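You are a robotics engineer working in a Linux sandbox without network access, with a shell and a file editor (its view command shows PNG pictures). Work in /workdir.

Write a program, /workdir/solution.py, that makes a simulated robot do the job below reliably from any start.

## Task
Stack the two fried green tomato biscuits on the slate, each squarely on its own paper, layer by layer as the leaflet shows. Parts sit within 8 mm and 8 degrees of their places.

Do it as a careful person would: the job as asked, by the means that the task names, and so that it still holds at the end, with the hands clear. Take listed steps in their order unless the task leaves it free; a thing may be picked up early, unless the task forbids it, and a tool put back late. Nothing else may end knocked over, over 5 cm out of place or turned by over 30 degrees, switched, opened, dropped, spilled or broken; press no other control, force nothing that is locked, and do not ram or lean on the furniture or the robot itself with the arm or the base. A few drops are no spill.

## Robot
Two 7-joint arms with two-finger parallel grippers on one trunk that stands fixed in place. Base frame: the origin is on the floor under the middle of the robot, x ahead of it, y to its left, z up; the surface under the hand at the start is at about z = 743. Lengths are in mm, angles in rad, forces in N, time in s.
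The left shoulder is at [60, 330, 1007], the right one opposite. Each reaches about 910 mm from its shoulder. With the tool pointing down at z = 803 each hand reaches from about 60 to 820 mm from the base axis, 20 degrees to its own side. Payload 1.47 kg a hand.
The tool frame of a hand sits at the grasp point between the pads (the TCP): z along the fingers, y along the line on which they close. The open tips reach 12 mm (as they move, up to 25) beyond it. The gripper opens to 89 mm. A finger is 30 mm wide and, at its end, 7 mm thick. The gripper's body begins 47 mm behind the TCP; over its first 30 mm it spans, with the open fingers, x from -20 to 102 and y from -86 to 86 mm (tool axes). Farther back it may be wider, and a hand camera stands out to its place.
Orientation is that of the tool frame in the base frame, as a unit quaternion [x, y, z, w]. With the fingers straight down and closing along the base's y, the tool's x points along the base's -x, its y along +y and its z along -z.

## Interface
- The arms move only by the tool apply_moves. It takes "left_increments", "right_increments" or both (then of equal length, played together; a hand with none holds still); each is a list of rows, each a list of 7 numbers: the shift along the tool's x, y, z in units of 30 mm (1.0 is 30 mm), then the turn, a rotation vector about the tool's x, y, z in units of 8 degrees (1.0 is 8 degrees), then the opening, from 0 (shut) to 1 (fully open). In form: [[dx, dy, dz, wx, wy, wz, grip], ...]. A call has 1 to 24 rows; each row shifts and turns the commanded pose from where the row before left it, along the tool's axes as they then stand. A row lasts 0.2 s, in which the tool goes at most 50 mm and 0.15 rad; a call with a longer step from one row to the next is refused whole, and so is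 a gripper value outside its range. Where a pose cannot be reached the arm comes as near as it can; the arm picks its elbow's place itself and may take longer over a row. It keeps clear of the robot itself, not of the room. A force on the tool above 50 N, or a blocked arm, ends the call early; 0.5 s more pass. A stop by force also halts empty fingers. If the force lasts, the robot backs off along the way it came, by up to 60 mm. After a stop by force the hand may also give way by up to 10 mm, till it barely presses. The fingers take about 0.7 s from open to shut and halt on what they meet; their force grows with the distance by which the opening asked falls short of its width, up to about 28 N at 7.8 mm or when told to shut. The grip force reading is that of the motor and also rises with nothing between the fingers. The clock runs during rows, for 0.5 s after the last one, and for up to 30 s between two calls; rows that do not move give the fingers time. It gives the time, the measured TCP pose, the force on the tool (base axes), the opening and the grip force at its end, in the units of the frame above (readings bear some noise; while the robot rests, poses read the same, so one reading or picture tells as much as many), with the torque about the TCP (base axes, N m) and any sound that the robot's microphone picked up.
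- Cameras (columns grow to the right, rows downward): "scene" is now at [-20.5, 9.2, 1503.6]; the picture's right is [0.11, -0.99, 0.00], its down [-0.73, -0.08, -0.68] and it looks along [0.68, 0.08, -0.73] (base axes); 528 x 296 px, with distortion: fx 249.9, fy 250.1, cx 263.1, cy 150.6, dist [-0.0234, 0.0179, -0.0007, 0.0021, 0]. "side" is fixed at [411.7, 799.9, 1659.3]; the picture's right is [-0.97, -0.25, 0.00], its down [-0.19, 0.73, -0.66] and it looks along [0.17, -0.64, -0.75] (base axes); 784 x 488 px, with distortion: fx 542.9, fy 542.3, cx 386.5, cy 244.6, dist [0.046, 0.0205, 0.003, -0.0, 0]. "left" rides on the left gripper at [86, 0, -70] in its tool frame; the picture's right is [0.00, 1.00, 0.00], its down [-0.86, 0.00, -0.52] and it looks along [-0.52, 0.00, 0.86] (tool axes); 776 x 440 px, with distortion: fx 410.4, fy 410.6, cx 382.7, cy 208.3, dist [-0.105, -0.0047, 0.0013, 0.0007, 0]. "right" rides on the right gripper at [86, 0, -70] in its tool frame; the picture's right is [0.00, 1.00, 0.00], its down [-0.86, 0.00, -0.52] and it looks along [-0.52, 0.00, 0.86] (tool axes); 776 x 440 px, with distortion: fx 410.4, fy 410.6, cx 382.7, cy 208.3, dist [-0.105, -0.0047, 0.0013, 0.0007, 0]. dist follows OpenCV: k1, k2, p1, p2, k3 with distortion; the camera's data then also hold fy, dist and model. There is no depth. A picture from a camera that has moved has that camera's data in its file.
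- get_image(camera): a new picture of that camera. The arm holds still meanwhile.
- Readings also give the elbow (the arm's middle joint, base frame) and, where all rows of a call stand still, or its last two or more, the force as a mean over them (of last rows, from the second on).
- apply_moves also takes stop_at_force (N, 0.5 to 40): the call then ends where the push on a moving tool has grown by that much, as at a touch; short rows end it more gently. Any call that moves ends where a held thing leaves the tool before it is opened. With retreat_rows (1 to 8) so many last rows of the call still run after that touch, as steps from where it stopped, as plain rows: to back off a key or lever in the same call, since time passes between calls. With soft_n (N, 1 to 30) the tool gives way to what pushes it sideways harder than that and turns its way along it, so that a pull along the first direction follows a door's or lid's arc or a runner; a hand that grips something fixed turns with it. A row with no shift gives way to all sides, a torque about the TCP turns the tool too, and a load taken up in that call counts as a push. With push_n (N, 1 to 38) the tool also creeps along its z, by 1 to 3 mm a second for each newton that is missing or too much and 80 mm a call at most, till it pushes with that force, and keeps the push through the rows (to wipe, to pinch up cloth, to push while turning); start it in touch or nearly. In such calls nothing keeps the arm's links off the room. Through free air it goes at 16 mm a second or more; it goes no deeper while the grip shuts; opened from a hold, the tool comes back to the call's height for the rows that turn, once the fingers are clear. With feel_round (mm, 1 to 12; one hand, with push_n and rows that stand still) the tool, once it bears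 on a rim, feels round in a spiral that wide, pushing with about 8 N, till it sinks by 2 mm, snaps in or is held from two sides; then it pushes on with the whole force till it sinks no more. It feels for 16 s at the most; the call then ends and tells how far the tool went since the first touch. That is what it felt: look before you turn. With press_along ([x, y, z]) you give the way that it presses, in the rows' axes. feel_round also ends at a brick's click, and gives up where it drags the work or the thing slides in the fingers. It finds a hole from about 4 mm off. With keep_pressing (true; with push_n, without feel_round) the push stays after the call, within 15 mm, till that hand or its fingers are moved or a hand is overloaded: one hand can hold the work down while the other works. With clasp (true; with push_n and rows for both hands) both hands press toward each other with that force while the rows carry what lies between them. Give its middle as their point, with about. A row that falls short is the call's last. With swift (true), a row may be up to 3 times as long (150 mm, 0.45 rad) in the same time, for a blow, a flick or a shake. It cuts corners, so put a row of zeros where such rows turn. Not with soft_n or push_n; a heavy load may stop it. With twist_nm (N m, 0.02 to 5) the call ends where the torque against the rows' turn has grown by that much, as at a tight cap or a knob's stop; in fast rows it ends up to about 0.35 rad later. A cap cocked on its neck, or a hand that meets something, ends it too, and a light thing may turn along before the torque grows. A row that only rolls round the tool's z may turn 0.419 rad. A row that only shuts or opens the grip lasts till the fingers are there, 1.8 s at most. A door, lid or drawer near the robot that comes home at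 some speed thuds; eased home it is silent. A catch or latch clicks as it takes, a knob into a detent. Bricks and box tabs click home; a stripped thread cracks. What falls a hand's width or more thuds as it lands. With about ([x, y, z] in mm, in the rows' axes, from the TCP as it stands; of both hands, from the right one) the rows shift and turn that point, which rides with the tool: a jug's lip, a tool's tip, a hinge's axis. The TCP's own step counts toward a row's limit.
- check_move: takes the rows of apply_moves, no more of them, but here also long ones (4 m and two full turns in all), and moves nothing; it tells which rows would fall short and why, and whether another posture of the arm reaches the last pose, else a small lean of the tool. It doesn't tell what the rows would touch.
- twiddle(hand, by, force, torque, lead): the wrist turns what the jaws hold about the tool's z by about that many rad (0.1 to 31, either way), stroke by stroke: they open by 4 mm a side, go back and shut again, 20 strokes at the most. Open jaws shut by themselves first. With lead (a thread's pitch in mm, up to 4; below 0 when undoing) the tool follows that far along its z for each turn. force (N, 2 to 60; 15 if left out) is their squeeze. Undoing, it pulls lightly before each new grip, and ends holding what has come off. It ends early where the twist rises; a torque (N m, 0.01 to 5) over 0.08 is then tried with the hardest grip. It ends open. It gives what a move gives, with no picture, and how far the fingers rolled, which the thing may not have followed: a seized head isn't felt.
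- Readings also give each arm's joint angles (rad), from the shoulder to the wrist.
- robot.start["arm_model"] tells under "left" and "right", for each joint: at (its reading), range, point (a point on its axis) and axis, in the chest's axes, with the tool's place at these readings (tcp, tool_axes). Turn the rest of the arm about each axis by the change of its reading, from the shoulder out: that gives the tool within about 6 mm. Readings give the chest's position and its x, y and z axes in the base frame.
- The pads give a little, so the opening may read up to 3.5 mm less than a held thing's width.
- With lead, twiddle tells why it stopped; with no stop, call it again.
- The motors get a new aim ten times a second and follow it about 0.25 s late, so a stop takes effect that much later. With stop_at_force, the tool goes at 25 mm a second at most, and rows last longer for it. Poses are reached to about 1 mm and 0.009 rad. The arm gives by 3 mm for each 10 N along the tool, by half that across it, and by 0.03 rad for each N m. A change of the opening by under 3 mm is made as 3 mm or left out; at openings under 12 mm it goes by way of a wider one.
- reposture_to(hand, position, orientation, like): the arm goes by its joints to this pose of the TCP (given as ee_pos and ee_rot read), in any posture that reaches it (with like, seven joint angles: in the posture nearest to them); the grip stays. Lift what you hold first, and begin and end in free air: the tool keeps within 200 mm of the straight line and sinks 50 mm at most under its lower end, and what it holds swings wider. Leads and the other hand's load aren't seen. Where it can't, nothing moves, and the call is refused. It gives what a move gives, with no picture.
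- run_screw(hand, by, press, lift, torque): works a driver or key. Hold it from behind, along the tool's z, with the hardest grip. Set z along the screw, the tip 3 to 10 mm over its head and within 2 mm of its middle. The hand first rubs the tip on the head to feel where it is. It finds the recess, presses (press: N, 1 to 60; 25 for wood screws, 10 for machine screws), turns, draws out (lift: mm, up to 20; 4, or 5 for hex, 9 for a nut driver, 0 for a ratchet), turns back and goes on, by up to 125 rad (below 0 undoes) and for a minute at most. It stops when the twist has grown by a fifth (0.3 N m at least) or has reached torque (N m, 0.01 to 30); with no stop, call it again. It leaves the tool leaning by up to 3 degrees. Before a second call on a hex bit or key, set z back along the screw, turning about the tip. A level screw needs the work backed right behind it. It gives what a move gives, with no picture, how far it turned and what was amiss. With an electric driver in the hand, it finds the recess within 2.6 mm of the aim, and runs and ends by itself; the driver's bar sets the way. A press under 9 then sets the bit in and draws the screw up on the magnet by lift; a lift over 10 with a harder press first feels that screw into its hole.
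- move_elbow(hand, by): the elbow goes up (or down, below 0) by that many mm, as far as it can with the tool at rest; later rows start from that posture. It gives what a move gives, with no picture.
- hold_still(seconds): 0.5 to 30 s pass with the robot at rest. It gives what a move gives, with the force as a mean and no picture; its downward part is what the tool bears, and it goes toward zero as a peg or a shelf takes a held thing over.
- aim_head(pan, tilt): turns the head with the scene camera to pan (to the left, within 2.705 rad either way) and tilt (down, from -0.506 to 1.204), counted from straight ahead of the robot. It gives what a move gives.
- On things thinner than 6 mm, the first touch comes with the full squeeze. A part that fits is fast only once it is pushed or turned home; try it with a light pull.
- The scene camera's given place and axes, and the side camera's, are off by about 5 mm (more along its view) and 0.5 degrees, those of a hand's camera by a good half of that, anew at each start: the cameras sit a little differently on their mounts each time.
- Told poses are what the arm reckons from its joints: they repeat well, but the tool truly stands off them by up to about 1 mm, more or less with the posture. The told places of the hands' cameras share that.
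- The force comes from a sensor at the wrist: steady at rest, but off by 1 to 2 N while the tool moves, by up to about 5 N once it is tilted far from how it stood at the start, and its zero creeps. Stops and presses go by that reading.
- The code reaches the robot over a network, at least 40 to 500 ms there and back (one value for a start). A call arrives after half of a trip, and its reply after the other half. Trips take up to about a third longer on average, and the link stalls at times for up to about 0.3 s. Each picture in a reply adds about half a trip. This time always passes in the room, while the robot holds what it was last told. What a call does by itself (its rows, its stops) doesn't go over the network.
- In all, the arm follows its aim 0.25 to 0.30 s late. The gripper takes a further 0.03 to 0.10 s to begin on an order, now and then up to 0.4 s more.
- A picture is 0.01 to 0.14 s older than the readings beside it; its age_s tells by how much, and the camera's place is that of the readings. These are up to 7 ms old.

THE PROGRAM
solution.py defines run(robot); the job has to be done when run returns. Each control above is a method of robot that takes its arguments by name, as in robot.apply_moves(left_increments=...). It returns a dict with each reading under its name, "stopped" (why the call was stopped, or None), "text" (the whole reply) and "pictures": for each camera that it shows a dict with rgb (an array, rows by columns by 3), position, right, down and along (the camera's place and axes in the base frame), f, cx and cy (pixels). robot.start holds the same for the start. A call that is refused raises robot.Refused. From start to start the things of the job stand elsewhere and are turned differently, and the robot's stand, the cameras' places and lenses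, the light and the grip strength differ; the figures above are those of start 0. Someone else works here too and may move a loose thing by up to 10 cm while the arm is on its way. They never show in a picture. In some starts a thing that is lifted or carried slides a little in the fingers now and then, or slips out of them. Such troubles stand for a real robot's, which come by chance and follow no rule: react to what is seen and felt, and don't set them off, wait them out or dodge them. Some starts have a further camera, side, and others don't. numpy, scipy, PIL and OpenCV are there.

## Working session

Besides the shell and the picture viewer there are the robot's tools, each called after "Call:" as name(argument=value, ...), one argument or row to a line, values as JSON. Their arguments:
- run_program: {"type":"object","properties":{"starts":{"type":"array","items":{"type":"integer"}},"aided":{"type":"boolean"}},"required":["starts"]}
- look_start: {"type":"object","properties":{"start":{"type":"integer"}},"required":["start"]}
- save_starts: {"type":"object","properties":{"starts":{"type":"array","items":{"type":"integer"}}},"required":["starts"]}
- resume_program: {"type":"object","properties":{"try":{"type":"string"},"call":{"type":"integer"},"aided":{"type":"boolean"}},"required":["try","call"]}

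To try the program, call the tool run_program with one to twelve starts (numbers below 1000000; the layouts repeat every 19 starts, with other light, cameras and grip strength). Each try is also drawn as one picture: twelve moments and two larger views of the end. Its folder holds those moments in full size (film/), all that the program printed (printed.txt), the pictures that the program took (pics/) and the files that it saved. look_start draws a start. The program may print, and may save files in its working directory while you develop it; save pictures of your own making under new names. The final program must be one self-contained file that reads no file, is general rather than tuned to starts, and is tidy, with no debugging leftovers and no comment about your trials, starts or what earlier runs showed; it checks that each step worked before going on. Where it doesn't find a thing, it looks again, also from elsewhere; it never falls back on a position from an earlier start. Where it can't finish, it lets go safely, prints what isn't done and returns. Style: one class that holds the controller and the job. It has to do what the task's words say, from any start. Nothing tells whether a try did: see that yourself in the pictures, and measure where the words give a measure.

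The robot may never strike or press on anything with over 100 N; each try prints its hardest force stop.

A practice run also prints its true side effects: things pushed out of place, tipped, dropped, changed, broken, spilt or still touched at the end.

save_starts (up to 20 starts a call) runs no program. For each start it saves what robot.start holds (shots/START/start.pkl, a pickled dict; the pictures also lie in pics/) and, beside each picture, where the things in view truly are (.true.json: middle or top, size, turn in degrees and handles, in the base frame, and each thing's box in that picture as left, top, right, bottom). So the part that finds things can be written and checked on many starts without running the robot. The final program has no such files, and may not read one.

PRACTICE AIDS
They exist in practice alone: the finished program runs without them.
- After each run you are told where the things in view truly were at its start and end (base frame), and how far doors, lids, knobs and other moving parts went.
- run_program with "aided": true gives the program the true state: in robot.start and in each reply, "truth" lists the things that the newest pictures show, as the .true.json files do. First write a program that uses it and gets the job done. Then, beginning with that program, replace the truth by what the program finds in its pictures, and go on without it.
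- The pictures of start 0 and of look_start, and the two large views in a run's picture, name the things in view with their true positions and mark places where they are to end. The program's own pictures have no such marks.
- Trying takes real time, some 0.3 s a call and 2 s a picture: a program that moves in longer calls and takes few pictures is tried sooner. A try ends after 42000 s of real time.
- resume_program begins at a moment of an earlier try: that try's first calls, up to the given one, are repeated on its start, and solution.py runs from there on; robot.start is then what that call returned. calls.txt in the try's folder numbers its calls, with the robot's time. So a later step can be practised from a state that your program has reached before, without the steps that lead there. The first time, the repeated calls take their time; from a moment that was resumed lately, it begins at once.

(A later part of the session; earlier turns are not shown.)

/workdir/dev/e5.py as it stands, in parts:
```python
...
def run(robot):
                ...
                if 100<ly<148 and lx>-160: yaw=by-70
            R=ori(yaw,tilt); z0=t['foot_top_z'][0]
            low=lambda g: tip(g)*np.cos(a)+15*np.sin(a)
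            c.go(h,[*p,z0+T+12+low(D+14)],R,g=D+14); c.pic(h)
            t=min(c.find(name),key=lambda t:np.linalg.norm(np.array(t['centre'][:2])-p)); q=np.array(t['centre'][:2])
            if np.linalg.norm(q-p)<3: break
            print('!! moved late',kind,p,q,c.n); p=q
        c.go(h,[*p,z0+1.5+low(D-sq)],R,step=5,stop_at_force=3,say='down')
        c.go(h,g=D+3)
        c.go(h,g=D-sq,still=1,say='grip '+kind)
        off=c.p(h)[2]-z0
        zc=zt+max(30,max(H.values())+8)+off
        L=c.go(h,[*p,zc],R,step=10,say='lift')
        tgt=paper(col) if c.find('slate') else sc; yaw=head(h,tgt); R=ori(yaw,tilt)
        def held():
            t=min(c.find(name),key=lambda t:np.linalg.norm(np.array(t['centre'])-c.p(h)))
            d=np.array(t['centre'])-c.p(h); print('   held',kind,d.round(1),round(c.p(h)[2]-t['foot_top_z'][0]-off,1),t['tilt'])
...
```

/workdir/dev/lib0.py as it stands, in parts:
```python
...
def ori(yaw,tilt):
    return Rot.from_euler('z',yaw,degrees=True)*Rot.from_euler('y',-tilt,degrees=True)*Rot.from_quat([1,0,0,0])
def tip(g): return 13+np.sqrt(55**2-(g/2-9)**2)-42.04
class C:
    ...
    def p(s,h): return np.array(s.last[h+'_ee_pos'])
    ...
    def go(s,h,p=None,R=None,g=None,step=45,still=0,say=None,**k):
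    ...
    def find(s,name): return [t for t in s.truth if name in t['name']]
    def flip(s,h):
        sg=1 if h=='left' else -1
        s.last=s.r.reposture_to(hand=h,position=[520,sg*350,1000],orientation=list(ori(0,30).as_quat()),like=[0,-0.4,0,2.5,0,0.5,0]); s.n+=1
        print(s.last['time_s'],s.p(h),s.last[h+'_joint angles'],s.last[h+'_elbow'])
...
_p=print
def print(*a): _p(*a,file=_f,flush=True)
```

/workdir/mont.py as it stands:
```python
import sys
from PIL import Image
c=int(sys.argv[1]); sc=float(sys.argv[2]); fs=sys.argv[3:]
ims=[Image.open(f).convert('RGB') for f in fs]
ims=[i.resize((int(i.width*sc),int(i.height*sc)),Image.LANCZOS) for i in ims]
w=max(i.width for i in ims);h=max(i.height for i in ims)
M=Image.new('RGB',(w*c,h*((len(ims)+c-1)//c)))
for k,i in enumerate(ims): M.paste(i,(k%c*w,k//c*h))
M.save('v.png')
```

```bash
cd /workdir; for d in $(ls -d runs/* | tail -4); do echo $d; grep -E "==" $d/out.txt; done
```

```text
runs/009_start0
== 0.6:0.6/0.4/15 0.6:0.6/0.4/15 1:0.6/0.3/15 1:1.0/0.9/15 1:1.0/0.6/14 1.5:1.4/1.3/14 1.5:1.4/1.0/14 1.5:1.4/0.8S/14 2:1.7/1.8/13 2:0.6/0.0S/0 2:1.7/0.0/0 2.5:2.6/0.0/0 2.5:2.6/0.1/0 2.5:2.6/0.1/0 3:2.6/0.1/0 3:2.6/0.0/0 3:2.6/0.1/0 1:0.6/0.1/0 2:1.7/0.1/0
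runs/009_start1
== 0.6:0.8/0.4/16 0.6:0.8/0.5/14 1:0.1/0.1/14 1:1.1/0.6/14 1:0.8/0.5/14 1.5:1.5/0.8/14 1.5:1.8/0.1/0 1.5:1.1/0.6/16 2:1.8/0.5/15 2:2.5/0.9s/12 2:1.5/0.1/0 2.5:2.2/0.2/16 2.5:1.8/0.3/16 2.5:2.5/0.1/14 3:2.5/0.1S/0 3:2.5/0.1/0 3:2.5/0.1/0 1:0.8/0.1/0 2:1.8/0.1/0
runs/009_start5
== 0.6:0.7/0.7/16 0.6:0.7/0.2/16 1:0.1/0.4/14 1:0.9/1.1/14 1:0.9/0.4/14 1.5:1.4/1.4/14 1.5:1.7/0.1S/0 1.5:1.7/0.0/0 2:1.7/0.0/0 2:1.7/0.0/0 2:1.7/0.0/0 2.5:2.2/0.9/15 2.5:2.2/0.2/16 2.5:2.2/0.4/15 3:3.0/0.1/14 3:2.5/0.6/14 3:2.5/0.3/14 1:1.4/0.0/0 2:2.2/0.5/16
runs/009_start7
== 0.6:0.6/0.2/14 0.6:0.6/0.7/16 1:0.3/0.1/14 1:1.0/0.7/13 1:0.6/0.8/15 1.5:1.0/0.8/15 1.5:1.0/0.6s/14 1.5:1.4/0.6/13 2:1.4/0.2S/14 2:1.4/0.7/14 2:2.3/0.9/14 2.5:1.7/0.2/14 2.5:2.6/0.4/14 2.5:2.3/0.2/14 3:2.6/1.3/15 3:3.0/0.7/15 3:2.6/0.3/15 1:0.6/0.1/0 2:1.4/0.3/15
```

```bash
cd /workdir; python3 - <<'E'
s=open('dev/e5.py').read()
s="K={'bottom':('biscuit bottom',54,14,1.1),'top':('biscuit top',54,20,1.1),'egg':('egg',54,12,1.1),'sausage':('sausage',52,13,1.2),'green':('fried',57,14,1.1),'ripe':('ripe',55,11,0.7),'cheese':('pimento',50,11,1.1)}\n"+s.split('\n',1)[1]
s=s.replace("c.go(h,g=D+3)","c.go(h,g=D-sq+3.4)")
open('dev/e5.py','w').write(s)
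E
cat dev/lib0.py dev/e5.py > solution.py
```

```text
(no output)
```

Call:
run_program(
  starts=[95,99,100,101,104,109,110,112],
  aided=true,
)

```text
start 95: the program ran to its end; ended at 259 s after 193 calls; force stops 0; side effects: none; picture: runs/010_start95/film.png
truly, at the start (base frame, mm): serving slate middle [638.0, 94.0, 741.0], turned 134.0 degrees; biscuit bottom middle [593.0, 489.0, 742.0], turned 146.0 degrees; sausage patty middle [547.0, -189.0, 746.0], turned -100.0 degrees; fried green tomato middle [561.0, -104.0, 746.0], turned -100.0 degrees; pimento cheese round middle [719.0, -130.0, 745.0], turned -100.0 degrees; biscuit top middle [789.0, 366.0, 749.0], turned -95.0 degrees; biscuit bottom middle [621.0, 296.0, 746.0], turned -95.0 degrees; fried green tomato middle [705.0, -215.0, 746.0], turned -100.0 degrees; ripe tomato round middle [633.0, -160.0, 745.0], turned -100.0 degrees; egg round middle [705.0, 331.0, 745.0], turned -95.0 degrees; biscuit top middle [781.0, 280.0, 749.0], turned -95.0 degrees; fillings pan middle [633.0, -160.0, 742.0], turned -100.0 degrees; bread pan middle [705.0, 331.0, 742.0], turned -95.0 degrees
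truly, at the end (base frame, mm): serving slate middle [638.0, 94.0, 741.0], turned 134.0 degrees; biscuit bottom middle [677.0, 52.0, 753.0], turned -163.0 degrees; sausage patty middle [677.0, 53.0, 767.0], turned -57.0 degrees; fried green tomato middle [599.0, 136.0, 767.0], turned -49.0 degrees; pimento cheese round middle [677.0, 54.0, 793.0], turned -57.0 degrees; biscuit top middle [678.0, 53.0, 808.0], turned -115.0 degrees; biscuit bottom middle [600.0, 136.0, 753.0], turned -110.0 degrees; fried green tomato middle [677.0, 53.0, 780.0], turned -58.0 degrees; ripe tomato round middle [599.0, 136.0, 780.0], turned -49.0 degrees; egg round middle [599.0, 135.0, 791.0], turned -111.0 degrees; biscuit top middle [599.0, 136.0, 807.0], turned -110.0 degrees; checked towel middle [586.0, -521.0, 757.0], its own corners [[559.0, -511.0, 736.0], [685.0, -474.0, 736.0], [687.0, -565.0, 736.0], [435.0, -608.0, 736.0]], 23% lying open; bread pan middle [705.0, 331.0, 742.0], turned -95.0 degrees; fillings pan middle [633.0, -160.0, 742.0], turned -100.0 degrees

start 99: the program ran to its end; ended at 262 s after 193 calls; force stops 0; side effects: none; picture: runs/010_start99/film.png
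truly, at the start (base frame, mm): serving slate middle [670.0, 60.0, 742.0], turned 171.0 degrees; biscuit bottom middle [666.0, 382.0, 747.0], turned -96.0 degrees; sausage patty middle [562.0, -187.0, 747.0], turned -97.0 degrees; fried green tomato middle [573.0, -101.0, 747.0], turned -97.0 degrees; pimento cheese round middle [732.0, -122.0, 746.0], turned -97.0 degrees; biscuit top middle [825.0, 365.0, 750.0], turned -96.0 degrees; biscuit bottom middle [657.0, 297.0, 747.0], turned -96.0 degrees; fried green tomato middle [721.0, -207.0, 747.0], turned -97.0 degrees; ripe tomato round middle [647.0, -154.0, 746.0], turned -97.0 degrees; egg round middle [741.0, 331.0, 746.0], turned -96.0 degrees; biscuit top middle [816.0, 279.0, 750.0], turned -96.0 degrees; fillings pan middle [647.0, -154.0, 743.0], turned -97.0 degrees
truly, at the end (base frame, mm): serving slate middle [670.0, 60.0, 742.0], turned 171.0 degrees; biscuit bottom middle [725.0, 51.0, 754.0], turned -113.0 degrees; sausage patty middle [726.0, 51.0, 767.0], turned -61.0 degrees; fried green tomato middle [614.0, 69.0, 768.0], turned -55.0 degrees; pimento cheese round middle [727.0, 51.0, 793.0], turned -61.0 degrees; biscuit top middle [727.0, 52.0, 809.0], turned -113.0 degrees; biscuit bottom middle [614.0, 69.0, 754.0], turned -115.0 degrees; fried green tomato middle [727.0, 51.0, 781.0], turned -61.0 degrees; ripe tomato round middle [612.0, 68.0, 780.0], turned -55.0 degrees; egg round middle [613.0, 69.0, 792.0], turned -116.0 degrees; biscuit top middle [614.0, 68.0, 808.0], turned -116.0 degrees; checked towel middle [610.0, -519.0, 758.0], its own corners [[582.0, -508.0, 737.0], [709.0, -474.0, 737.0], [709.0, -564.0, 737.0], [457.0, -604.0, 737.0]], 23% lying open; bread pan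 middle [741.0, 331.0, 743.0], turned -96.0 degrees; fillings pan middle [647.0, -154.0, 743.0], turned -97.0 degrees

start 100: the program ran to its end; ended at 259 s after 193 calls; force stops 0; side effects: none; picture: runs/010_start100/film.png
truly, at the start (base frame, mm): serving slate middle [678.0, 22.0, 752.0], turned 104.0 degrees; biscuit bottom middle [577.0, 321.0, 758.0], turned -91.0 degrees; sausage patty middle [568.0, -275.0, 757.0], turned -91.0 degrees; fried green tomato middle [569.0, -189.0, 758.0], turned -91.0 degrees; pimento cheese round middle [729.0, -191.0, 756.0], turned -91.0 degrees; biscuit top middle [737.0, 319.0, 761.0], turned -91.0 degrees; biscuit bottom middle [576.0, 235.0, 758.0], turned -91.0 degrees; fried green tomato middle [728.0, -277.0, 758.0], turned -91.0 degrees; ripe tomato round middle [649.0, -233.0, 756.0], turned -91.0 degrees; egg round middle [656.0, 277.0, 757.0], turned -91.0 degrees; biscuit top middle [736.0, 233.0, 761.0], turned -91.0 degrees; bread pan middle [656.0, 277.0, 753.0], turned -91.0 degrees; fillings pan middle [649.0, -233.0, 753.0], turned -91.0 degrees
truly, at the end (base frame, mm): serving slate middle [678.0, 22.0, 752.0], turned 104.0 degrees; biscuit bottom middle [692.0, -34.0, 765.0], turned -120.0 degrees; sausage patty middle [692.0, -34.0, 778.0], turned -65.0 degrees; fried green tomato middle [664.0, 78.0, 778.0], turned -56.0 degrees; pimento cheese round middle [692.0, -34.0, 804.0], turned -65.0 degrees; biscuit top middle [693.0, -33.0, 819.0], turned -120.0 degrees; biscuit bottom middle [665.0, 77.0, 765.0], turned -112.0 degrees; fried green tomato middle [691.0, -33.0, 791.0], turned -65.0 degrees; ripe tomato round middle [664.0, 77.0, 791.0], turned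 -56.0 degrees; egg round middle [664.0, 78.0, 802.0], turned -113.0 degrees; biscuit top middle [664.0, 78.0, 818.0], turned -113.0 degrees; checked towel middle [606.0, -582.0, 769.0], its own corners [[578.0, -574.0, 748.0], [701.0, -527.0, 748.0], [710.0, -617.0, 748.0], [462.0, -680.0, 748.0]], 23% lying open; bread pan middle [656.0, 277.0, 753.0], turned -91.0 degrees; fillings pan middle [649.0, -233.0, 753.0], turned -91.0 degrees

start 101: the program ran to its end; ended at 303 s after 203 calls; force stops 0; side effects: none; picture: runs/010_start101/film.png
truly, at the start (base frame, mm): serving slate middle [694.0, 39.0, 753.0], turned 112.0 degrees; biscuit bottom middle [653.0, 343.0, 758.0], turned -39.0 degrees; sausage patty middle [593.0, -249.0, 758.0], turned -96.0 degrees; fried green tomato middle [603.0, -164.0, 758.0], turned -96.0 degrees; pimento cheese round middle [762.0, -181.0, 757.0], turned -96.0 degrees; biscuit top middle [841.0, 320.0, 761.0], turned -95.0 degrees; biscuit bottom middle [674.0, 248.0, 758.0], turned -95.0 degrees; fried green tomato middle [752.0, -267.0, 758.0], turned -96.0 degrees; ripe tomato round middle [678.0, -215.0, 757.0], turned -96.0 degrees; egg round middle [757.0, 284.0, 757.0], turned -95.0 degrees; biscuit top middle [833.0, 234.0, 761.0], turned -95.0 degrees; fillings pan middle [678.0, -215.0, 754.0], turned -96.0 degrees; checked towel middle [644.0, -569.0, 769.0], its own corners [[617.0, -559.0, 748.0], [743.0, -521.0, 748.0], [745.0, -612.0, 748.0], [493.0, -657.0, 748.0]], 23% lying open
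truly, at the end (base frame, mm): serving slate middle [694.0, 39.0, 753.0], turned 112.0 degrees; biscuit bottom middle [672.0, 92.0, 765.0], turned -55.0 degrees; sausage patty middle [715.0, -13.0, 779.0], turned -65.0 degrees; fried green tomato middle [673.0, 91.0, 779.0], turned -56.0 degrees; pimento cheese round middle [716.0, -15.0, 805.0], turned -64.0 degrees; biscuit top middle [716.0, -14.0, 820.0], turned -117.0 degrees; biscuit bottom middle [715.0, -13.0, 765.0], turned -118.0 degrees; fried green tomato middle [716.0, -14.0, 792.0], turned -65.0 degrees; ripe tomato round middle [673.0, 92.0, 792.0], turned -55.0 degrees; egg round middle [673.0, 92.0, 803.0], turned -112.0 degrees; biscuit top middle [673.0, 92.0, 819.0], turned -111.0 degrees; checked towel middle [644.0, -569.0, 769.0], its own corners [[617.0, -559.0, 748.0], [743.0, -521.0, 748.0], [745.0, -612.0, 748.0], [493.0, -657.0, 748.0]], 23% lying open; fillings pan middle [678.0, -215.0, 754.0], turned -96.0 degrees; bread pan middle [757.0, 284.0, 754.0], turned -95.0 degrees

start 104: the program ran to its end; ended at 310 s after 193 calls; force stops 0; side effects: none; picture: runs/010_start104/film.png
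truly, at the start (base frame, mm): serving slate middle [600.0, 39.0, 746.0], turned 52.0 degrees; biscuit bottom middle [563.0, 457.0, 748.0], turned 56.0 degrees; sausage patty middle [523.0, -260.0, 751.0], turned -91.0 degrees; fried green tomato middle [525.0, -174.0, 752.0], turned -91.0 degrees; pimento cheese round middle [685.0, -178.0, 750.0], turned -91.0 degrees; biscuit top middle [728.0, 334.0, 755.0], turned -91.0 degrees; biscuit bottom middle [567.0, 252.0, 752.0], turned -91.0 degrees; fried green tomato middle [683.0, -264.0, 752.0], turned -91.0 degrees; ripe tomato round middle [604.0, -219.0, 750.0], turned -91.0 degrees; egg round middle [647.0, 293.0, 751.0], turned -91.0 degrees; biscuit top middle [726.0, 248.0, 755.0], turned -91.0 degrees; fillings pan middle [604.0, -219.0, 747.0], turned -91.0 degrees
truly, at the end (base frame, mm): serving slate middle [600.0, 39.0, 746.0], turned 52.0 degrees; biscuit bottom middle [564.0, -7.0, 759.0], turned 23.0 degrees; sausage patty middle [565.0, -6.0, 772.0], turned -58.0 degrees; fried green tomato middle [635.0, 84.0, 773.0], turned -54.0 degrees; pimento cheese round middle [565.0, -6.0, 798.0], turned -58.0 degrees; biscuit top middle [566.0, -6.0, 814.0], turned -124.0 degrees; biscuit bottom middle [635.0, 84.0, 759.0], turned -114.0 degrees; fried green tomato middle [565.0, -7.0, 786.0], turned -58.0 degrees; ripe tomato round middle [636.0, 85.0, 785.0], turned -55.0 degrees; egg round middle [636.0, 84.0, 797.0], turned -113.0 degrees; biscuit top middle [635.0, 84.0, 813.0], turned -114.0 degrees; checked towel middle [593.0, -565.0, 763.0], its own corners [[565.0, -557.0, 742.0], [688.0, -511.0, 742.0], [696.0, -601.0, 742.0], [448.0, -663.0, 742.0]], 23% lying open; bread pan middle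 [647.0, 293.0, 747.0], turned -91.0 degrees; fillings pan middle [604.0, -219.0, 747.0], turned -91.0 degrees

start 109: the program ran to its end; ended at 251 s after 203 calls; force stops 0; side effects: none; picture: runs/010_start109/film.png
truly, at the start (base frame, mm): serving slate middle [671.0, -25.0, 742.0], turned -9.0 degrees; biscuit bottom middle [599.0, 332.0, 747.0], turned -76.0 degrees; sausage patty middle [571.0, -274.0, 747.0], turned -97.0 degrees; fried green tomato middle [581.0, -189.0, 747.0], turned -97.0 degrees; pimento cheese round middle [740.0, -209.0, 746.0], turned -97.0 degrees; biscuit top middle [773.0, 300.0, 750.0], turned -93.0 degrees; biscuit bottom middle [609.0, 222.0, 747.0], turned -93.0 degrees; fried green tomato middle [729.0, -294.0, 747.0], turned -97.0 degrees; ripe tomato round middle [655.0, -242.0, 746.0], turned -97.0 degrees; egg round middle [691.0, 261.0, 746.0], turned -93.0 degrees; biscuit top middle [769.0, 214.0, 750.0], turned -93.0 degrees; fillings pan middle [655.0, -242.0, 743.0], turned -97.0 degrees
truly, at the end (base frame, mm): serving slate middle [671.0, -25.0, 742.0], turned -9.0 degrees; biscuit bottom middle [728.0, -34.0, 754.0], turned -63.0 degrees; sausage patty middle [615.0, -16.0, 767.0], turned -61.0 degrees; fried green tomato middle [727.0, -32.0, 768.0], turned -66.0 degrees; pimento cheese round middle [615.0, -17.0, 793.0], turned -60.0 degrees; biscuit top middle [614.0, -15.0, 809.0], turned -121.0 degrees; biscuit bottom middle [615.0, -15.0, 754.0], turned -122.0 degrees; fried green tomato middle [615.0, -17.0, 781.0], turned -60.0 degrees; ripe tomato round middle [727.0, -34.0, 780.0], turned -67.0 degrees; egg round middle [727.0, -34.0, 792.0], turned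 -118.0 degrees; biscuit top middle [728.0, -33.0, 808.0], turned -118.0 degrees; checked towel middle [609.0, -595.0, 758.0], its own corners [[582.0, -586.0, 737.0], [706.0, -544.0, 737.0], [712.0, -635.0, 737.0], [462.0, -689.0, 737.0]], 23% lying open; fillings pan middle [655.0, -242.0, 743.0], turned -97.0 degrees; bread pan middle [691.0, 260.0, 743.0], turned -93.0 degrees

start 110: the program ran to its end; ended at 278 s after 193 calls; force stops 0; side effects: none; picture: runs/010_start110/film.png
truly, at the start (base frame, mm): serving slate middle [636.0, -16.0, 750.0], turned 12.0 degrees; biscuit bottom middle [514.0, 259.0, 751.0], turned -43.0 degrees; sausage patty middle [621.0, -351.0, 755.0], turned -87.0 degrees; fried green tomato middle [616.0, -266.0, 755.0], turned -87.0 degrees; pimento cheese round middle [776.0, -256.0, 754.0], turned -87.0 degrees; biscuit top middle [764.0, 248.0, 758.0], turned -87.0 degrees; biscuit bottom middle [608.0, 153.0, 755.0], turned -87.0 degrees; fried green tomato middle [781.0, -342.0, 755.0], turned -87.0 degrees; ripe tomato round middle [698.0, -304.0, 754.0], turned -87.0 degrees; egg round middle [686.0, 201.0, 754.0], turned -87.0 degrees; biscuit top middle [768.0, 162.0, 758.0], turned -87.0 degrees; bread pan middle [686.0, 201.0, 751.0], turned -87.0 degrees; fillings pan middle [698.0, -304.0, 751.0], turned -87.0 degrees
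truly, at the end (base frame, mm): serving slate middle [636.0, -16.0, 750.0], turned 12.0 degrees; biscuit bottom middle [581.0, -28.0, 762.0], turned -43.0 degrees; sausage patty middle [579.0, -28.0, 775.0], turned -59.0 degrees; fried green tomato middle [692.0, -5.0, 776.0], turned -62.0 degrees; pimento cheese round middle [581.0, -27.0, 801.0], turned -59.0 degrees; biscuit top middle [581.0, -27.0, 817.0], turned -125.0 degrees; biscuit bottom middle [692.0, -4.0, 762.0], turned -117.0 degrees; fried green tomato middle [579.0, -28.0, 789.0], turned -60.0 degrees; ripe tomato round middle [692.0, -4.0, 788.0], turned -62.0 degrees; egg round middle [693.0, -4.0, 800.0], turned -117.0 degrees; biscuit top middle [693.0, -3.0, 816.0], turned -118.0 degrees; fillings pan middle [698.0, -304.0, 751.0], turned -87.0 degrees; bread pan middle [686.0, 201.0, 751.0], turned -87.0 degrees; checked towel middle [694.0, -659.0, 766.0], its own corners [[666.0, -653.0, 745.0], [785.0, -599.0, 745.0], [800.0, -688.0, 745.0], [557.0, -768.0, 745.0]], 23% lying open

start 112: the program ran to its end; ended at 290 s after 202 calls; force stops 0; side effects: stack foot0 broken; picture: runs/010_start112/film.png
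truly, at the start (base frame, mm): serving slate middle [639.0, -59.0, 741.0], turned 170.0 degrees; biscuit bottom middle [599.0, 298.0, 747.0], turned -94.0 degrees; sausage patty middle [557.0, -296.0, 746.0], turned -94.0 degrees; fried green tomato middle [563.0, -210.0, 747.0], turned -94.0 degrees; pimento cheese round middle [723.0, -222.0, 745.0], turned -94.0 degrees; biscuit top middle [758.0, 287.0, 750.0], turned -94.0 degrees; biscuit bottom middle [593.0, 213.0, 747.0], turned -94.0 degrees; fried green tomato middle [716.0, -307.0, 747.0], turned -94.0 degrees; ripe tomato round middle [640.0, -259.0, 745.0], turned -94.0 degrees; egg round middle [676.0, 250.0, 746.0], turned -94.0 degrees; biscuit top middle [752.0, 201.0, 750.0], turned -94.0 degrees; bread pan middle [676.0, 250.0, 742.0], turned -94.0 degrees; fillings pan middle [640.0, -259.0, 742.0], turned -94.0 degrees; biscuit leaflet middle [902.0, -22.0, 869.0], turned -94.0 degrees
truly, at the end (base frame, mm): serving slate middle [639.0, -59.0, 741.0], turned 170.0 degrees; biscuit bottom middle [-7131.0, 4877.0, -59997.0], turned -94.0 degrees; sausage patty middle [695.0, -70.0, 753.0], turned -68.0 degrees; fried green tomato middle [582.0, -50.0, 768.0], turned -62.0 degrees; pimento cheese round middle [695.0, -69.0, 779.0], turned -68.0 degrees; biscuit top middle [695.0, -70.0, 795.0], turned -122.0 degrees; biscuit bottom middle [583.0, -49.0, 754.0], turned -154.0 degrees; fried green tomato middle [696.0, -70.0, 767.0], turned -68.0 degrees; ripe tomato round middle [582.0, -49.0, 780.0], turned -62.0 degrees; egg round middle [583.0, -49.0, 792.0], turned -126.0 degrees; biscuit top middle [582.0, -48.0, 808.0], turned -126.0 degrees; checked towel middle [578.0, -605.0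, 758.0], its own corners [[551.0, -595.0, 737.0], [676.0, -555.0, 737.0], [680.0, -646.0, 737.0], [429.0, -695.0, 737.0]], 23% lying open; fillings pan middle [640.0, -259.0, 742.0], turned -94.0 degrees; bread pan middle [676.0, 250.0, 742.0], turned -94.0 degrees
```

```bash
cd /workdir; for d in $(ls -d runs/010*); do echo $d; grep -E "!!|left the tool" $d/out.txt | cut -c1-170; grep held $d/out.txt | grep -v left | awk '{if ($NF>1 || $(NF-1)>1.5 || $(NF-1)<-1.5) print}'; done
```

```text
runs/010_start100
   held green [  1.5  -1.5 -23.2] 2.0 0
runs/010_start101
!! lost bottom 27
!! moved bottom [653.4  19.7] [674. 248.] 0 29
!! moved bottom [674. 248.] [653. 344.] 0 46
   held bottom [ 20.6 228.3 -95.7] 74.0 0
runs/010_start104
runs/010_start109
!! lost bottom 27
!! moved bottom [555.2  21.3] [609. 222.] 0 29
!! moved bottom [609. 222.] [599. 332.] 0 46
   held bottom [ 53.8 200.7 -93.7] 67.9 0
runs/010_start110
runs/010_start112
24 grip bottom left t 36.8 p [598.3 299.1 768.5] err [-0.1  0.5 -0.4] 0.0 F [-0.1, 0.5, -0.4] g 52.9 53.2 0.6 stopped in row 2 (left hand): the held thing left the tool; 
!! lost bottom 27
!! moved bottom [636.4 -31.7] [593. 213.] 0 29
!! moved bottom [593. 213.] [695. -69.] 0 46
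157 lift right t 222.6 p [ 723.2 -221.8  776.6] err [  0.2   0.2 -58.8] 0.17 F [-0.1, 0.3, -0.9] g 48.9 50.0 2.1 stopped in row 1 (right hand): the held thing left the to
   held bottom [-43.4 244.7 -93.3] 71.8 0
   held ripe [ -0.4  -0.2 -25. ] 1.6 0
runs/010_start95
runs/010_start99
146 grip cheese right t 197.7 p [ 731.6 -121.8  769.6] err [-0.1 -0.1  0.2] 0.0 F [-0.6, 1.2, -0.3] g 48.9 50.0 1.9 stopped in row 2 (right hand): the held thing left the
```

```bash
cd /workdir; for s in 112 101 109; do echo $s; grep -E "^(18|20|22|23|24|25) " runs/010_start$s/out.txt | cut -c1-170; done; ls runs/010_start112/pics | grep png | head -16 | tr '\n' ' '; python3 mont.py 2 1 $(for s in 112 101 109; do ls runs/010_start$s/pics/*.png | grep -v 000_ | sed -n 9p; done) $(ls runs/010_start112/pics/*.png | grep -v 000_ | sed -n 11p)
```

```text
112
18  left t 29.8 p [558.9 299.2 886.2] err [-0.1  0.   0.2] 0.48 F [-0.6, -0.5, 0.5] g 89 88.9 0.0  
20  left t 31.6 p [599.9 297.2 791. ] err [ 0.9 -0.8  0.2] 0.57 F [-0.4, 0.2, 0.5] g 68 67.9 0.0  
22 down left t 33.9 p [598.4 298.6 768.9] err [-0.6  0.6 -0.1] 0.38 F [0.0, -0.1, 0.1] g 68 67.9 0.1  
23  left t 35.1 p [598.4 298.6 768.9] err [0. 0. 0.] 0.59 F [-0.4, -0.5, -0.1] g 56.3 56.0 0.1  [[-0.22, -0.34, 0.01]]
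24 grip bottom left t 36.8 p [598.3 299.1 768.5] err [-0.1  0.5 -0.4] 0.0 F [-0.1, 0.5, -0.4] g 52.9 53.2 0.6 stopped in row 2 (left hand): the held thing left the tool; 
25 lift left t 38.2 p [598.6 298.2 795.1] err [-0.4  0.2  0.6] 0.15 F [0.0, 0.0, -0.1] g 52.9 53.2 0.0  
101
18  left t 29.5 p [613.4 343.3 897.2] err [0.4 0.7 0.2] 0.17 F [0.9, 0.5, -0.1] g 89 88.8 0.1  
20  left t 31.4 p [653.6 341.7 802.6] err [ 0.6 -1.3  0.8] 0.34 F [1.2, -0.3, 0.1] g 68 68.0 0.1  
22 down left t 33.7 p [652.4 344.5 779.9] err [-0.6  1.5 -0.1] 0.54 F [1.4, 0.4, -0.1] g 68 68.0 0.1  
23  left t 35.0 p [652.1 344.6 779.7] err [-0.3  0.1 -0.2] 0.14 F [1.3, 0.5, -0.1] g 56.3 56.1 0.2  [[1.41, 0.35, -0.12]]
24 grip bottom left t 36.2 p [652.1 344.6 779.7] err [0. 0. 0.] 0.0 F [1.3, 0.3, 0.0] g 52.9 52.8 0.0  [[1.4, 0.3, -0.13]]
25 lift left t 37.6 p [652.4 342.8 805.9] err [-0.6 -0.2  0.2] 0.34 F [1.7, 0.1, -0.5] g 52.9 52.8 0.2  
109
18  left t 25.9 p [558.5 331.8 885.6] err [-0.5 -0.1 -0.4] 0.34 F [-0.1, -0.1, 0.0] g 89 88.9 0.1  
20  left t 28.7 p [599.4 332.7 791. ] err [0.4 0.7 0.2] 0.27 F [-0.1, -0.1, -0.1] g 68 68.0 0.1  
22 down left t 30.6 p [598.7 332.3 773.1] err [-0.3  0.3  4.1] 0.23 F [-0.2, -0.1, 0.7] g 68 68.0 0.5 stopped in row 5 (left hand): the force on the tool changed by as mu
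23  left t 31.6 p [598.4 332.1 772.7] err [-0.3 -0.2 -0.4] 0.0 F [-0.1, -0.1, 0.0] g 56.3 56.1 0.1  [[-0.04, 0.08, 0.37]]
24 grip bottom left t 32.6 p [598.4 332.1 772.8] err [0.  0.  0.1] 0.0 F [0.1, 0.1, -0.1] g 52.9 52.8 0.1  [[0.02, 0.06, 0.06]]
25 lift left t 33.8 p [599.  332.3 798.9] err [0.  0.3 0.1] 0.37 F [-0.4, -0.2, -0.1] g 52.9 52.8 0.2  
000_left.png 000_right.png 000_scene.png 000_side.png 005_left.png 007_left.png 010_left.png 013_right.png 016_right.png 018_right.png 021_scene.png 023_left.png 025_left.png 033_left.png 035_left.png 038_left.png 
```

View /workdir/v.png

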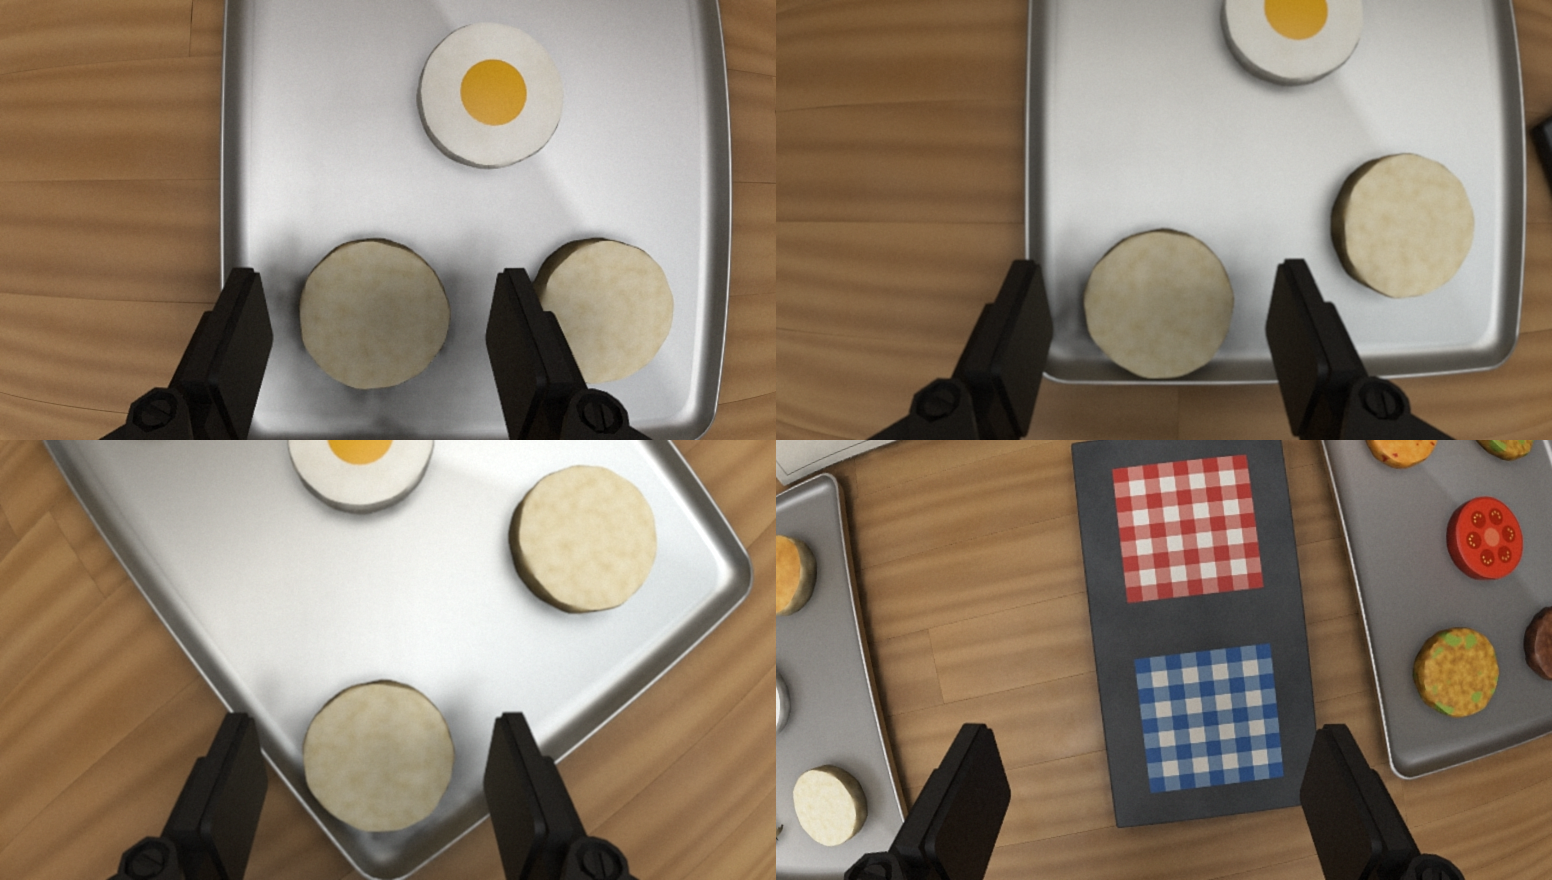

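```bash
cd /workdir; for k in bottom top cheese; do grep -h "grip $k" runs/008*/out.txt runs/010*/out.txt | sed -E 's/.* g ([0-9.]+) ([0-9.]+) ([0-9.]+) (.).*/\1:\2:\3\4/' | tr '\n' ' '; echo; done; sed -n 20,26p runs/010_start112/calls.txt; cat > dev/e7.py <<'E'
def run(robot):
    c=C(robot); h='left'; c.g[h]=68
    for k in range(30):
        c.go(h,g=56.3)
        L=c.go(h,g=52.9,still=1)
        _p(L[h+'_finger_gap'],L[h+'_gripper_force'],'S' if L['stopped'] else '',end='; ')
        if L[h+'_gripper_force']<1: _p(L['text'][:900]); break
E
cat dev/lib0.py dev/e7.py > solution.py
```

```text
52.7:53.9:1.7  52.7:53.9:2.4  52.7:53.6:1.7  52.7:54.0:3.3  52.7:54.0:3.0  52.7:54.0:3.0  52.9:53.9:1.9  52.9:53.9:2.8  52.9:52.8:0.0  52.9:54.1:2.6  52.9:52.8:0.7  52.9:53.2:0.6  52.9:54.0:2.3  52.9:52.8:0.1  52.9:53.9:2.3  52.9:52.8:1.1  52.9:53.3:0.2  52.9:54.0:2.1  52.9:53.2:0.6s 52.9:53.9:1.7  52.9:53.5:2.1  52.9:53.6:1.9  52.9:54.0:2.8  52.9:54.0:2.5  52.9:54.0:2.5  
52.7:53.9:2.2  52.7:53.9:2.1  52.7:54.0:2.9  52.7:54.0:2.6  52.7:54.0:2.8  52.7:54.0:2.4  52.9:53.9:2.3  52.9:53.9:2.5  52.9:54.1:1.9  52.9:54.1:2.7  52.9:54.0:1.9  52.9:54.0:2.1  52.9:53.9:2.3  52.9:53.9:3.0  52.9:54.0:2.2  52.9:54.0:2.5  52.9:53.9:2.0  52.9:53.9:2.0  52.9:54.0:1.6  52.9:54.0:2.8  52.9:54.0:2.6  52.9:54.0:2.0  
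48.6:50.0:2.4  48.6:49.2:24.9  48.6:50.0:2.5  48.9:49.9:1.8  48.9:50.2:1.4  48.9:50.0:1.8  48.9:49.9:2.0  48.9:50.0:2.0  48.9:49.3:23.9  48.9:50.0:1.7  48.9:50.0:1.9s 
20 31.6 s apply_moves
21 31.9 s get_image
22 33.9 s apply_moves
23 35.1 s apply_moves
24 36.8 s apply_moves
25 38.2 s apply_moves
26 41.9 s apply_moves
```

Call:
resume_program(
  try="010_start112",
  call=22,
  aided=true,
)

```text
start 112: the program ran to its end; ended at 112 s after 60 calls; force stops 0; side effects: stack foot0 is still touched; picture: runs/011_start112/film.png
truly, at the start (base frame, mm): serving slate middle [639.0, -59.0, 741.0], turned 170.0 degrees; biscuit bottom middle [599.0, 298.0, 747.0], turned -94.0 degrees; sausage patty middle [557.0, -296.0, 746.0], turned -94.0 degrees; fried green tomato middle [563.0, -210.0, 747.0], turned -94.0 degrees; pimento cheese round middle [723.0, -222.0, 745.0], turned -94.0 degrees; biscuit top middle [758.0, 287.0, 750.0], turned -94.0 degrees; biscuit bottom middle [593.0, 213.0, 747.0], turned -94.0 degrees; fried green tomato middle [716.0, -307.0, 747.0], turned -94.0 degrees; ripe tomato round middle [640.0, -259.0, 745.0], turned -94.0 degrees; egg round middle [676.0, 250.0, 746.0], turned -94.0 degrees; biscuit top middle [752.0, 201.0, 750.0], turned -94.0 degrees; bread pan middle [676.0, 250.0, 742.0], turned -94.0 degrees; fillings pan middle [640.0, -259.0, 742.0], turned -94.0 degrees; biscuit leaflet middle [902.0, -22.0, 869.0], turned -94.0 degrees
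truly, at the end (base frame, mm): serving slate middle [639.0, -59.0, 741.0], turned 170.0 degrees; biscuit bottom middle [599.0, 298.0, 747.0], turned -94.0 degrees; sausage patty middle [557.0, -296.0, 746.0], turned -94.0 degrees; fried green tomato middle [563.0, -210.0, 747.0], turned -94.0 degrees; pimento cheese round middle [723.0, -222.0, 745.0], turned -94.0 degrees; biscuit top middle [758.0, 287.0, 750.0], turned -94.0 degrees; biscuit bottom middle [593.0, 213.0, 747.0], turned -94.0 degrees; fried green tomato middle [716.0, -307.0, 747.0], turned -94.0 degrees; ripe tomato round middle [640.0, -259.0, 745.0], turned -94.0 degrees; egg round middle [676.0, 250.0, 746.0], turned -94.0 degrees; biscuit top middle [752.0, 201.0, 750.0], turned -94.0 degrees; bread pan middle [676.0, 250.0, 742.0], turned -94.0 degrees; checked towel middle [578.0, -605.0, 758.0], its own corners [[551.0, -595.0, 737.0], [676.0, -555.0, 737.0], [680.0, -646.0, 737.0], [429.0, -695.0, 737.0]], 23% lying open; fillings pan middle [640.0, -259.0, 742.0], turned -94.0 degrees; biscuit leaflet middle [902.0, -22.0, 869.0], turned -94.0 degrees
53.9 1.9 ; 53.9 2.2 ; 53.9 2.5 ; 53.9 2.9 ; 53.9 2.7 ; 53.9 1.8 ; 53.9 2.2 ; 53.9 2.3 ; 53.9 2.9 ; 53.9 2.3 ; 53.9 2.7 ; 53.9 2.5 ; 53.9 2.7 ; 53.9 2.8 ; 53.9 3.3 ; 53.9 2.9 ; 53.9 3.1 ; 53.9 3.0 ; 53.9 2.8 ; 53.9 2.8 ; 53.9 2.8 ; 53.9 2.4 ; 53.9 2.5 ; 53.9 2.8 ; 53.9 2.6 ; 53.9 2.9 ; 53.9 2.5 ; 53.9 2.3 ; 53.9 2.4 ; 53.9 2.6 ;
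```

```bash
cd /workdir; for d in runs/008* runs/010*; do echo $d; grep -h -A2 "grip cheese" $d/out.txt | sed -E 's/ t [0-9.]+ p \[.*\] err/ err/' | cut -c1-120; done; grep -h "grip" runs/008*/out.txt runs/010*/out.txt | sed -E 's/^[0-9]+ grip ([a-z]+).* g ([0-9.]+) ([0-9.]+) ([0-9.]+) (.).*/\1 \2:\3:\4\5/' | grep -E "^(egg|saus|green|ripe)" | sort -s -k1,1 | awk '{a[$1]=a[$1]" "$2} END{for(k in a) print k,a[k]}'
```

```text
runs/008_start1
163 grip cheese right err [0. 0. 0.] 0.0 F [-0.3, 1.7, 0.4] g 48.6 50.0 2.4  [[-0.54, 1.56, 0.35]]
164 lift right err [-0.4  1.  -1.3] 0.25 F [-0.6, 1.5, 0.0] g 48.6 50.0 1.8  
165 carry right err [-2.  -0.8 -0.1] 0.28 F [-0.5, 1.2, -0.5] g 48.6 50.0 2.3  
runs/008_start12
146 grip cheese right err [-0.1  0.   0.2] 0.11 F [-0.2, 0.1, 0.4] g 48.6 49.2 24.9  [[0.03, 0.17, 0.27]]
147 lift right err [ -0.6   0.7 -59.2] 0.31 F [0.2, 0.3, 0.0] g 48.6 50.0 3.0 stopped in row 1 (right hand): the held th
   held cheese [  0.6  -0.7 -23.7] -0.2 0
runs/008_start22
146 grip cheese right err [0.  0.1 0. ] 0.0 F [-0.1, 0.5, -0.2] g 48.6 50.0 2.5  [[-0.29, 0.49, -0.42]]
147 lift right err [ 0.5 -0.7 -0.1] 0.42 F [-0.6, -0.2, -1.2] g 48.6 50.0 1.9  
148 carry right err [-0.3  0.8 -1. ] 0.32 F [-0.5, 0.0, -0.9] g 48.6 50.0 1.9  
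runs/010_start100
146 grip cheese right err [0.  0.  0.1] 0.0 F [-0.5, 0.9, 0.7] g 48.9 49.9 1.8  [[-0.49, 0.35, 0.5]]
147 lift right err [-0.6  0.3 -0.5] 0.49 F [-0.5, 0.0, 0.5] g 48.9 49.9 2.1  
148 carry right err [-0.6 -0.2  0.1] 0.46 F [0.2, -0.5, 0.1] g 48.9 49.9 1.6  
runs/010_start101
156 grip cheese right err [0. 0. 0.] 0.0 F [0.3, -0.3, -0.7] g 48.9 50.2 1.4  [[0.33, -0.3, -0.75]]
157 lift right err [ 0.6  0.6 -0.1] 0.19 F [0.4, -0.5, -0.7] g 48.9 50.2 1.9  
158 carry right err [-0.3 -1.1  0. ] 0.5 F [0.7, -0.4, -0.4] g 48.9 50.2 2.1  
runs/010_start104
146 grip cheese right err [0.  0.1 0.2] 0.16 F [-0.5, -0.4, -0.4] g 48.9 50.0 1.8  [[-0.51, -0.51, -0.4]]
147 lift right err [-0.5 -0.3 -1. ] 0.16 F [-0.4, -0.6, -0.7] g 48.9 50.0 1.4  
148 carry right err [ 0.6  0.4 -0.9] 0.67 F [-0.4, -0.5, -0.7] g 48.9 50.0 2.0  
runs/010_start109
156 grip cheese right err [ 0.  -0.1  0. ] 0.11 F [0.3, 0.7, 0.0] g 48.9 49.9 2.0  [[0.22, 0.73, -0.03]]
157 lift right err [-0.2  0.6 -0.1] 0.31 F [0.3, 0.6, -0.5] g 48.9 49.9 1.7  
158 carry right err [ 1.1 -0.3 -0.6] 0.37 F [0.1, 0.2, -0.4] g 48.9 49.9 2.1  
runs/010_start110
146 grip cheese right err [0. 0. 0.] 0.0 F [-0.5, -0.7, 0.2] g 48.9 50.0 2.0  [[-0.29, -0.68, 0.17]]
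147 lift right err [ 0.  -0.4  0. ] 0.33 F [-0.4, -0.6, -0.1] g 48.9 50.0 2.0  
148 carry right err [-1.  -1.1  0.4] 0.4 F [-0.6, -0.9, -0.5] g 48.9 50.0 1.8  
runs/010_start112
156 grip cheese right err [-0.1  0.   0.2] 0.11 F [0.1, 0.4, -0.4] g 48.9 49.3 23.9  [[-0.12, 0.33, -0.51]]
157 lift right err [  0.2   0.2 -58.8] 0.17 F [-0.1, 0.3, -0.9] g 48.9 50.0 2.1 stopped in row 1 (right hand): the held 
   held cheese [ -0.2  -0.2 -23.6] 0.2 0
runs/010_start95
146 grip cheese right err [0. 0. 0.] 0.0 F [0.1, -0.3, -0.4] g 48.9 50.0 1.7  [[0.16, -0.31, -0.42]]
147 lift right err [ 0.5 -0.6 -0.4] 0.31 F [0.3, 0.1, -1.0] g 48.9 50.0 1.8  
148 carry right err [-0.1  0.1  1. ] 0.16 F [0.0, -0.1, -1.2] g 48.9 50.0 2.0  
runs/010_start99
146 grip cheese right err [-0.1 -0.1  0.2] 0.0 F [-0.6, 1.2, -0.3] g 48.9 50.0 1.9 stopped in row 2 (right hand): the he
147 lift right err [ 0.   0.1 -0.1] 0.12 F [-0.3, 1.1, -0.6] g 48.9 50.0 1.7  
148 carry right err [0.2 0.1 0. ] 0.28 F [-0.7, 1.3, -0.3] g 48.9 50.0 2.1  
sausage  49.6:50.8:2.4 49.6:50.4:2.8s 49.6:50.4:2.1 50.8:51.3:1.3 50.8:51.2:0.8 50.8:51.2:0.4 50.8:51.3:1.2 50.8:51.1:1.2 50.8:51.1:1.0 50.8:51.2:0.2 50.8:51.2:0.6
ripe  53.5:53.5:0.0s 53.5:53.5:0.2 53.5:53.5:0.2 53.5:53.6:0.8 53.5:53.5:1.2 54.3:54.8:0.3 54.3:54.5:0.6 54.3:54.4:0.1 54.3:54.3:1.0 54.3:54.4:0.4 54.3:54.2:0.5 54.3:54.4:0.1 54.3:54.5:0.4
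egg  51.8:53.2:1.8 51.8:52.8:2.9 51.8:52.7:2.0 52.9:53.1:0.6 52.9:52.5:3.2 52.9:53.2:1.0 52.9:53.7:1.0 52.9:53.6:0.9 52.9:53.2:1.6 52.9:53.2:1.1 52.9:53.5:1.8
green  54.6:54.9:0.9s 54.6:55.6:1.9 54.6:54.8:3.2 54.6:54.8:4.0 54.6:55.2:3.7 54.6:55.2:3.2 55.9:56.3:0.9 55.9:56.0:1.0 55.9:56.4:1.4 55.9:56.4:0.6 55.9:56.4:1.4 55.9:56.4:0.9 55.9:56.3:1.3 55.9:56.3:1.0 55.9:56.3:0.9 55.9:56.3:0.7 55.9:56.3:1.2 55.9:56.3:0.6 55.9:56.4:0.5 55.9:56.4:1.0 55.9:56.5:1.2 55.9:56.5:1.0
```

```bash
cd /workdir; cat > dev/e8.py <<'E'
def run(robot):
    c=C(robot)
    h='right'
    if c.p('left')[1]<300: c.flip('left')
    c.flip('right')
    name='pimento'; D=50
    tilt=30; a=np.radians(tilt)
    for dz in (5,3,1.5,0.5,-0.5):
        t=c.find(name)[0]; x,y,_=t['centre']; z0=t['foot_top_z'][0];R=ori(t['yaw']+90,tilt)
        z=z0+dz+tip(D-1)*np.cos(a)+15*np.sin(a)
        c.go(h,[x,y,z+20],R,g=D+14)
        t=c.find(name)[0]; x,y,_=t['centre']
        L=c.go(h,[x,y,z],R,step=5,still=2); f0=L[h+'_mean force'][2]
        print('== dz',dz,round(c.p(h)[2]-z,1))
        for sq in (0.5,0.8,1.1,1.4,2,3):
            out=[]
            for k in range(5):
                robot.apply_moves(right_increments=[[0]*6+[(D-sq+4)/89]])
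                L=c.last=robot.apply_moves(right_increments=[[0]*6+[(D-sq)/89]]*2); s='S' if L['stopped'] else ''
                out.append(f"{D-L[h+'_finger_gap']:.1f}/{L[h+'_gripper_force']}{s}")
            print('==',sq,' '.join(out),round(L[h+'_mean force'][2]-f0,1))
        c.go(h,g=D+14)
E
cat dev/lib0.py dev/e8.py > solution.py
```

```text
(no output)
```

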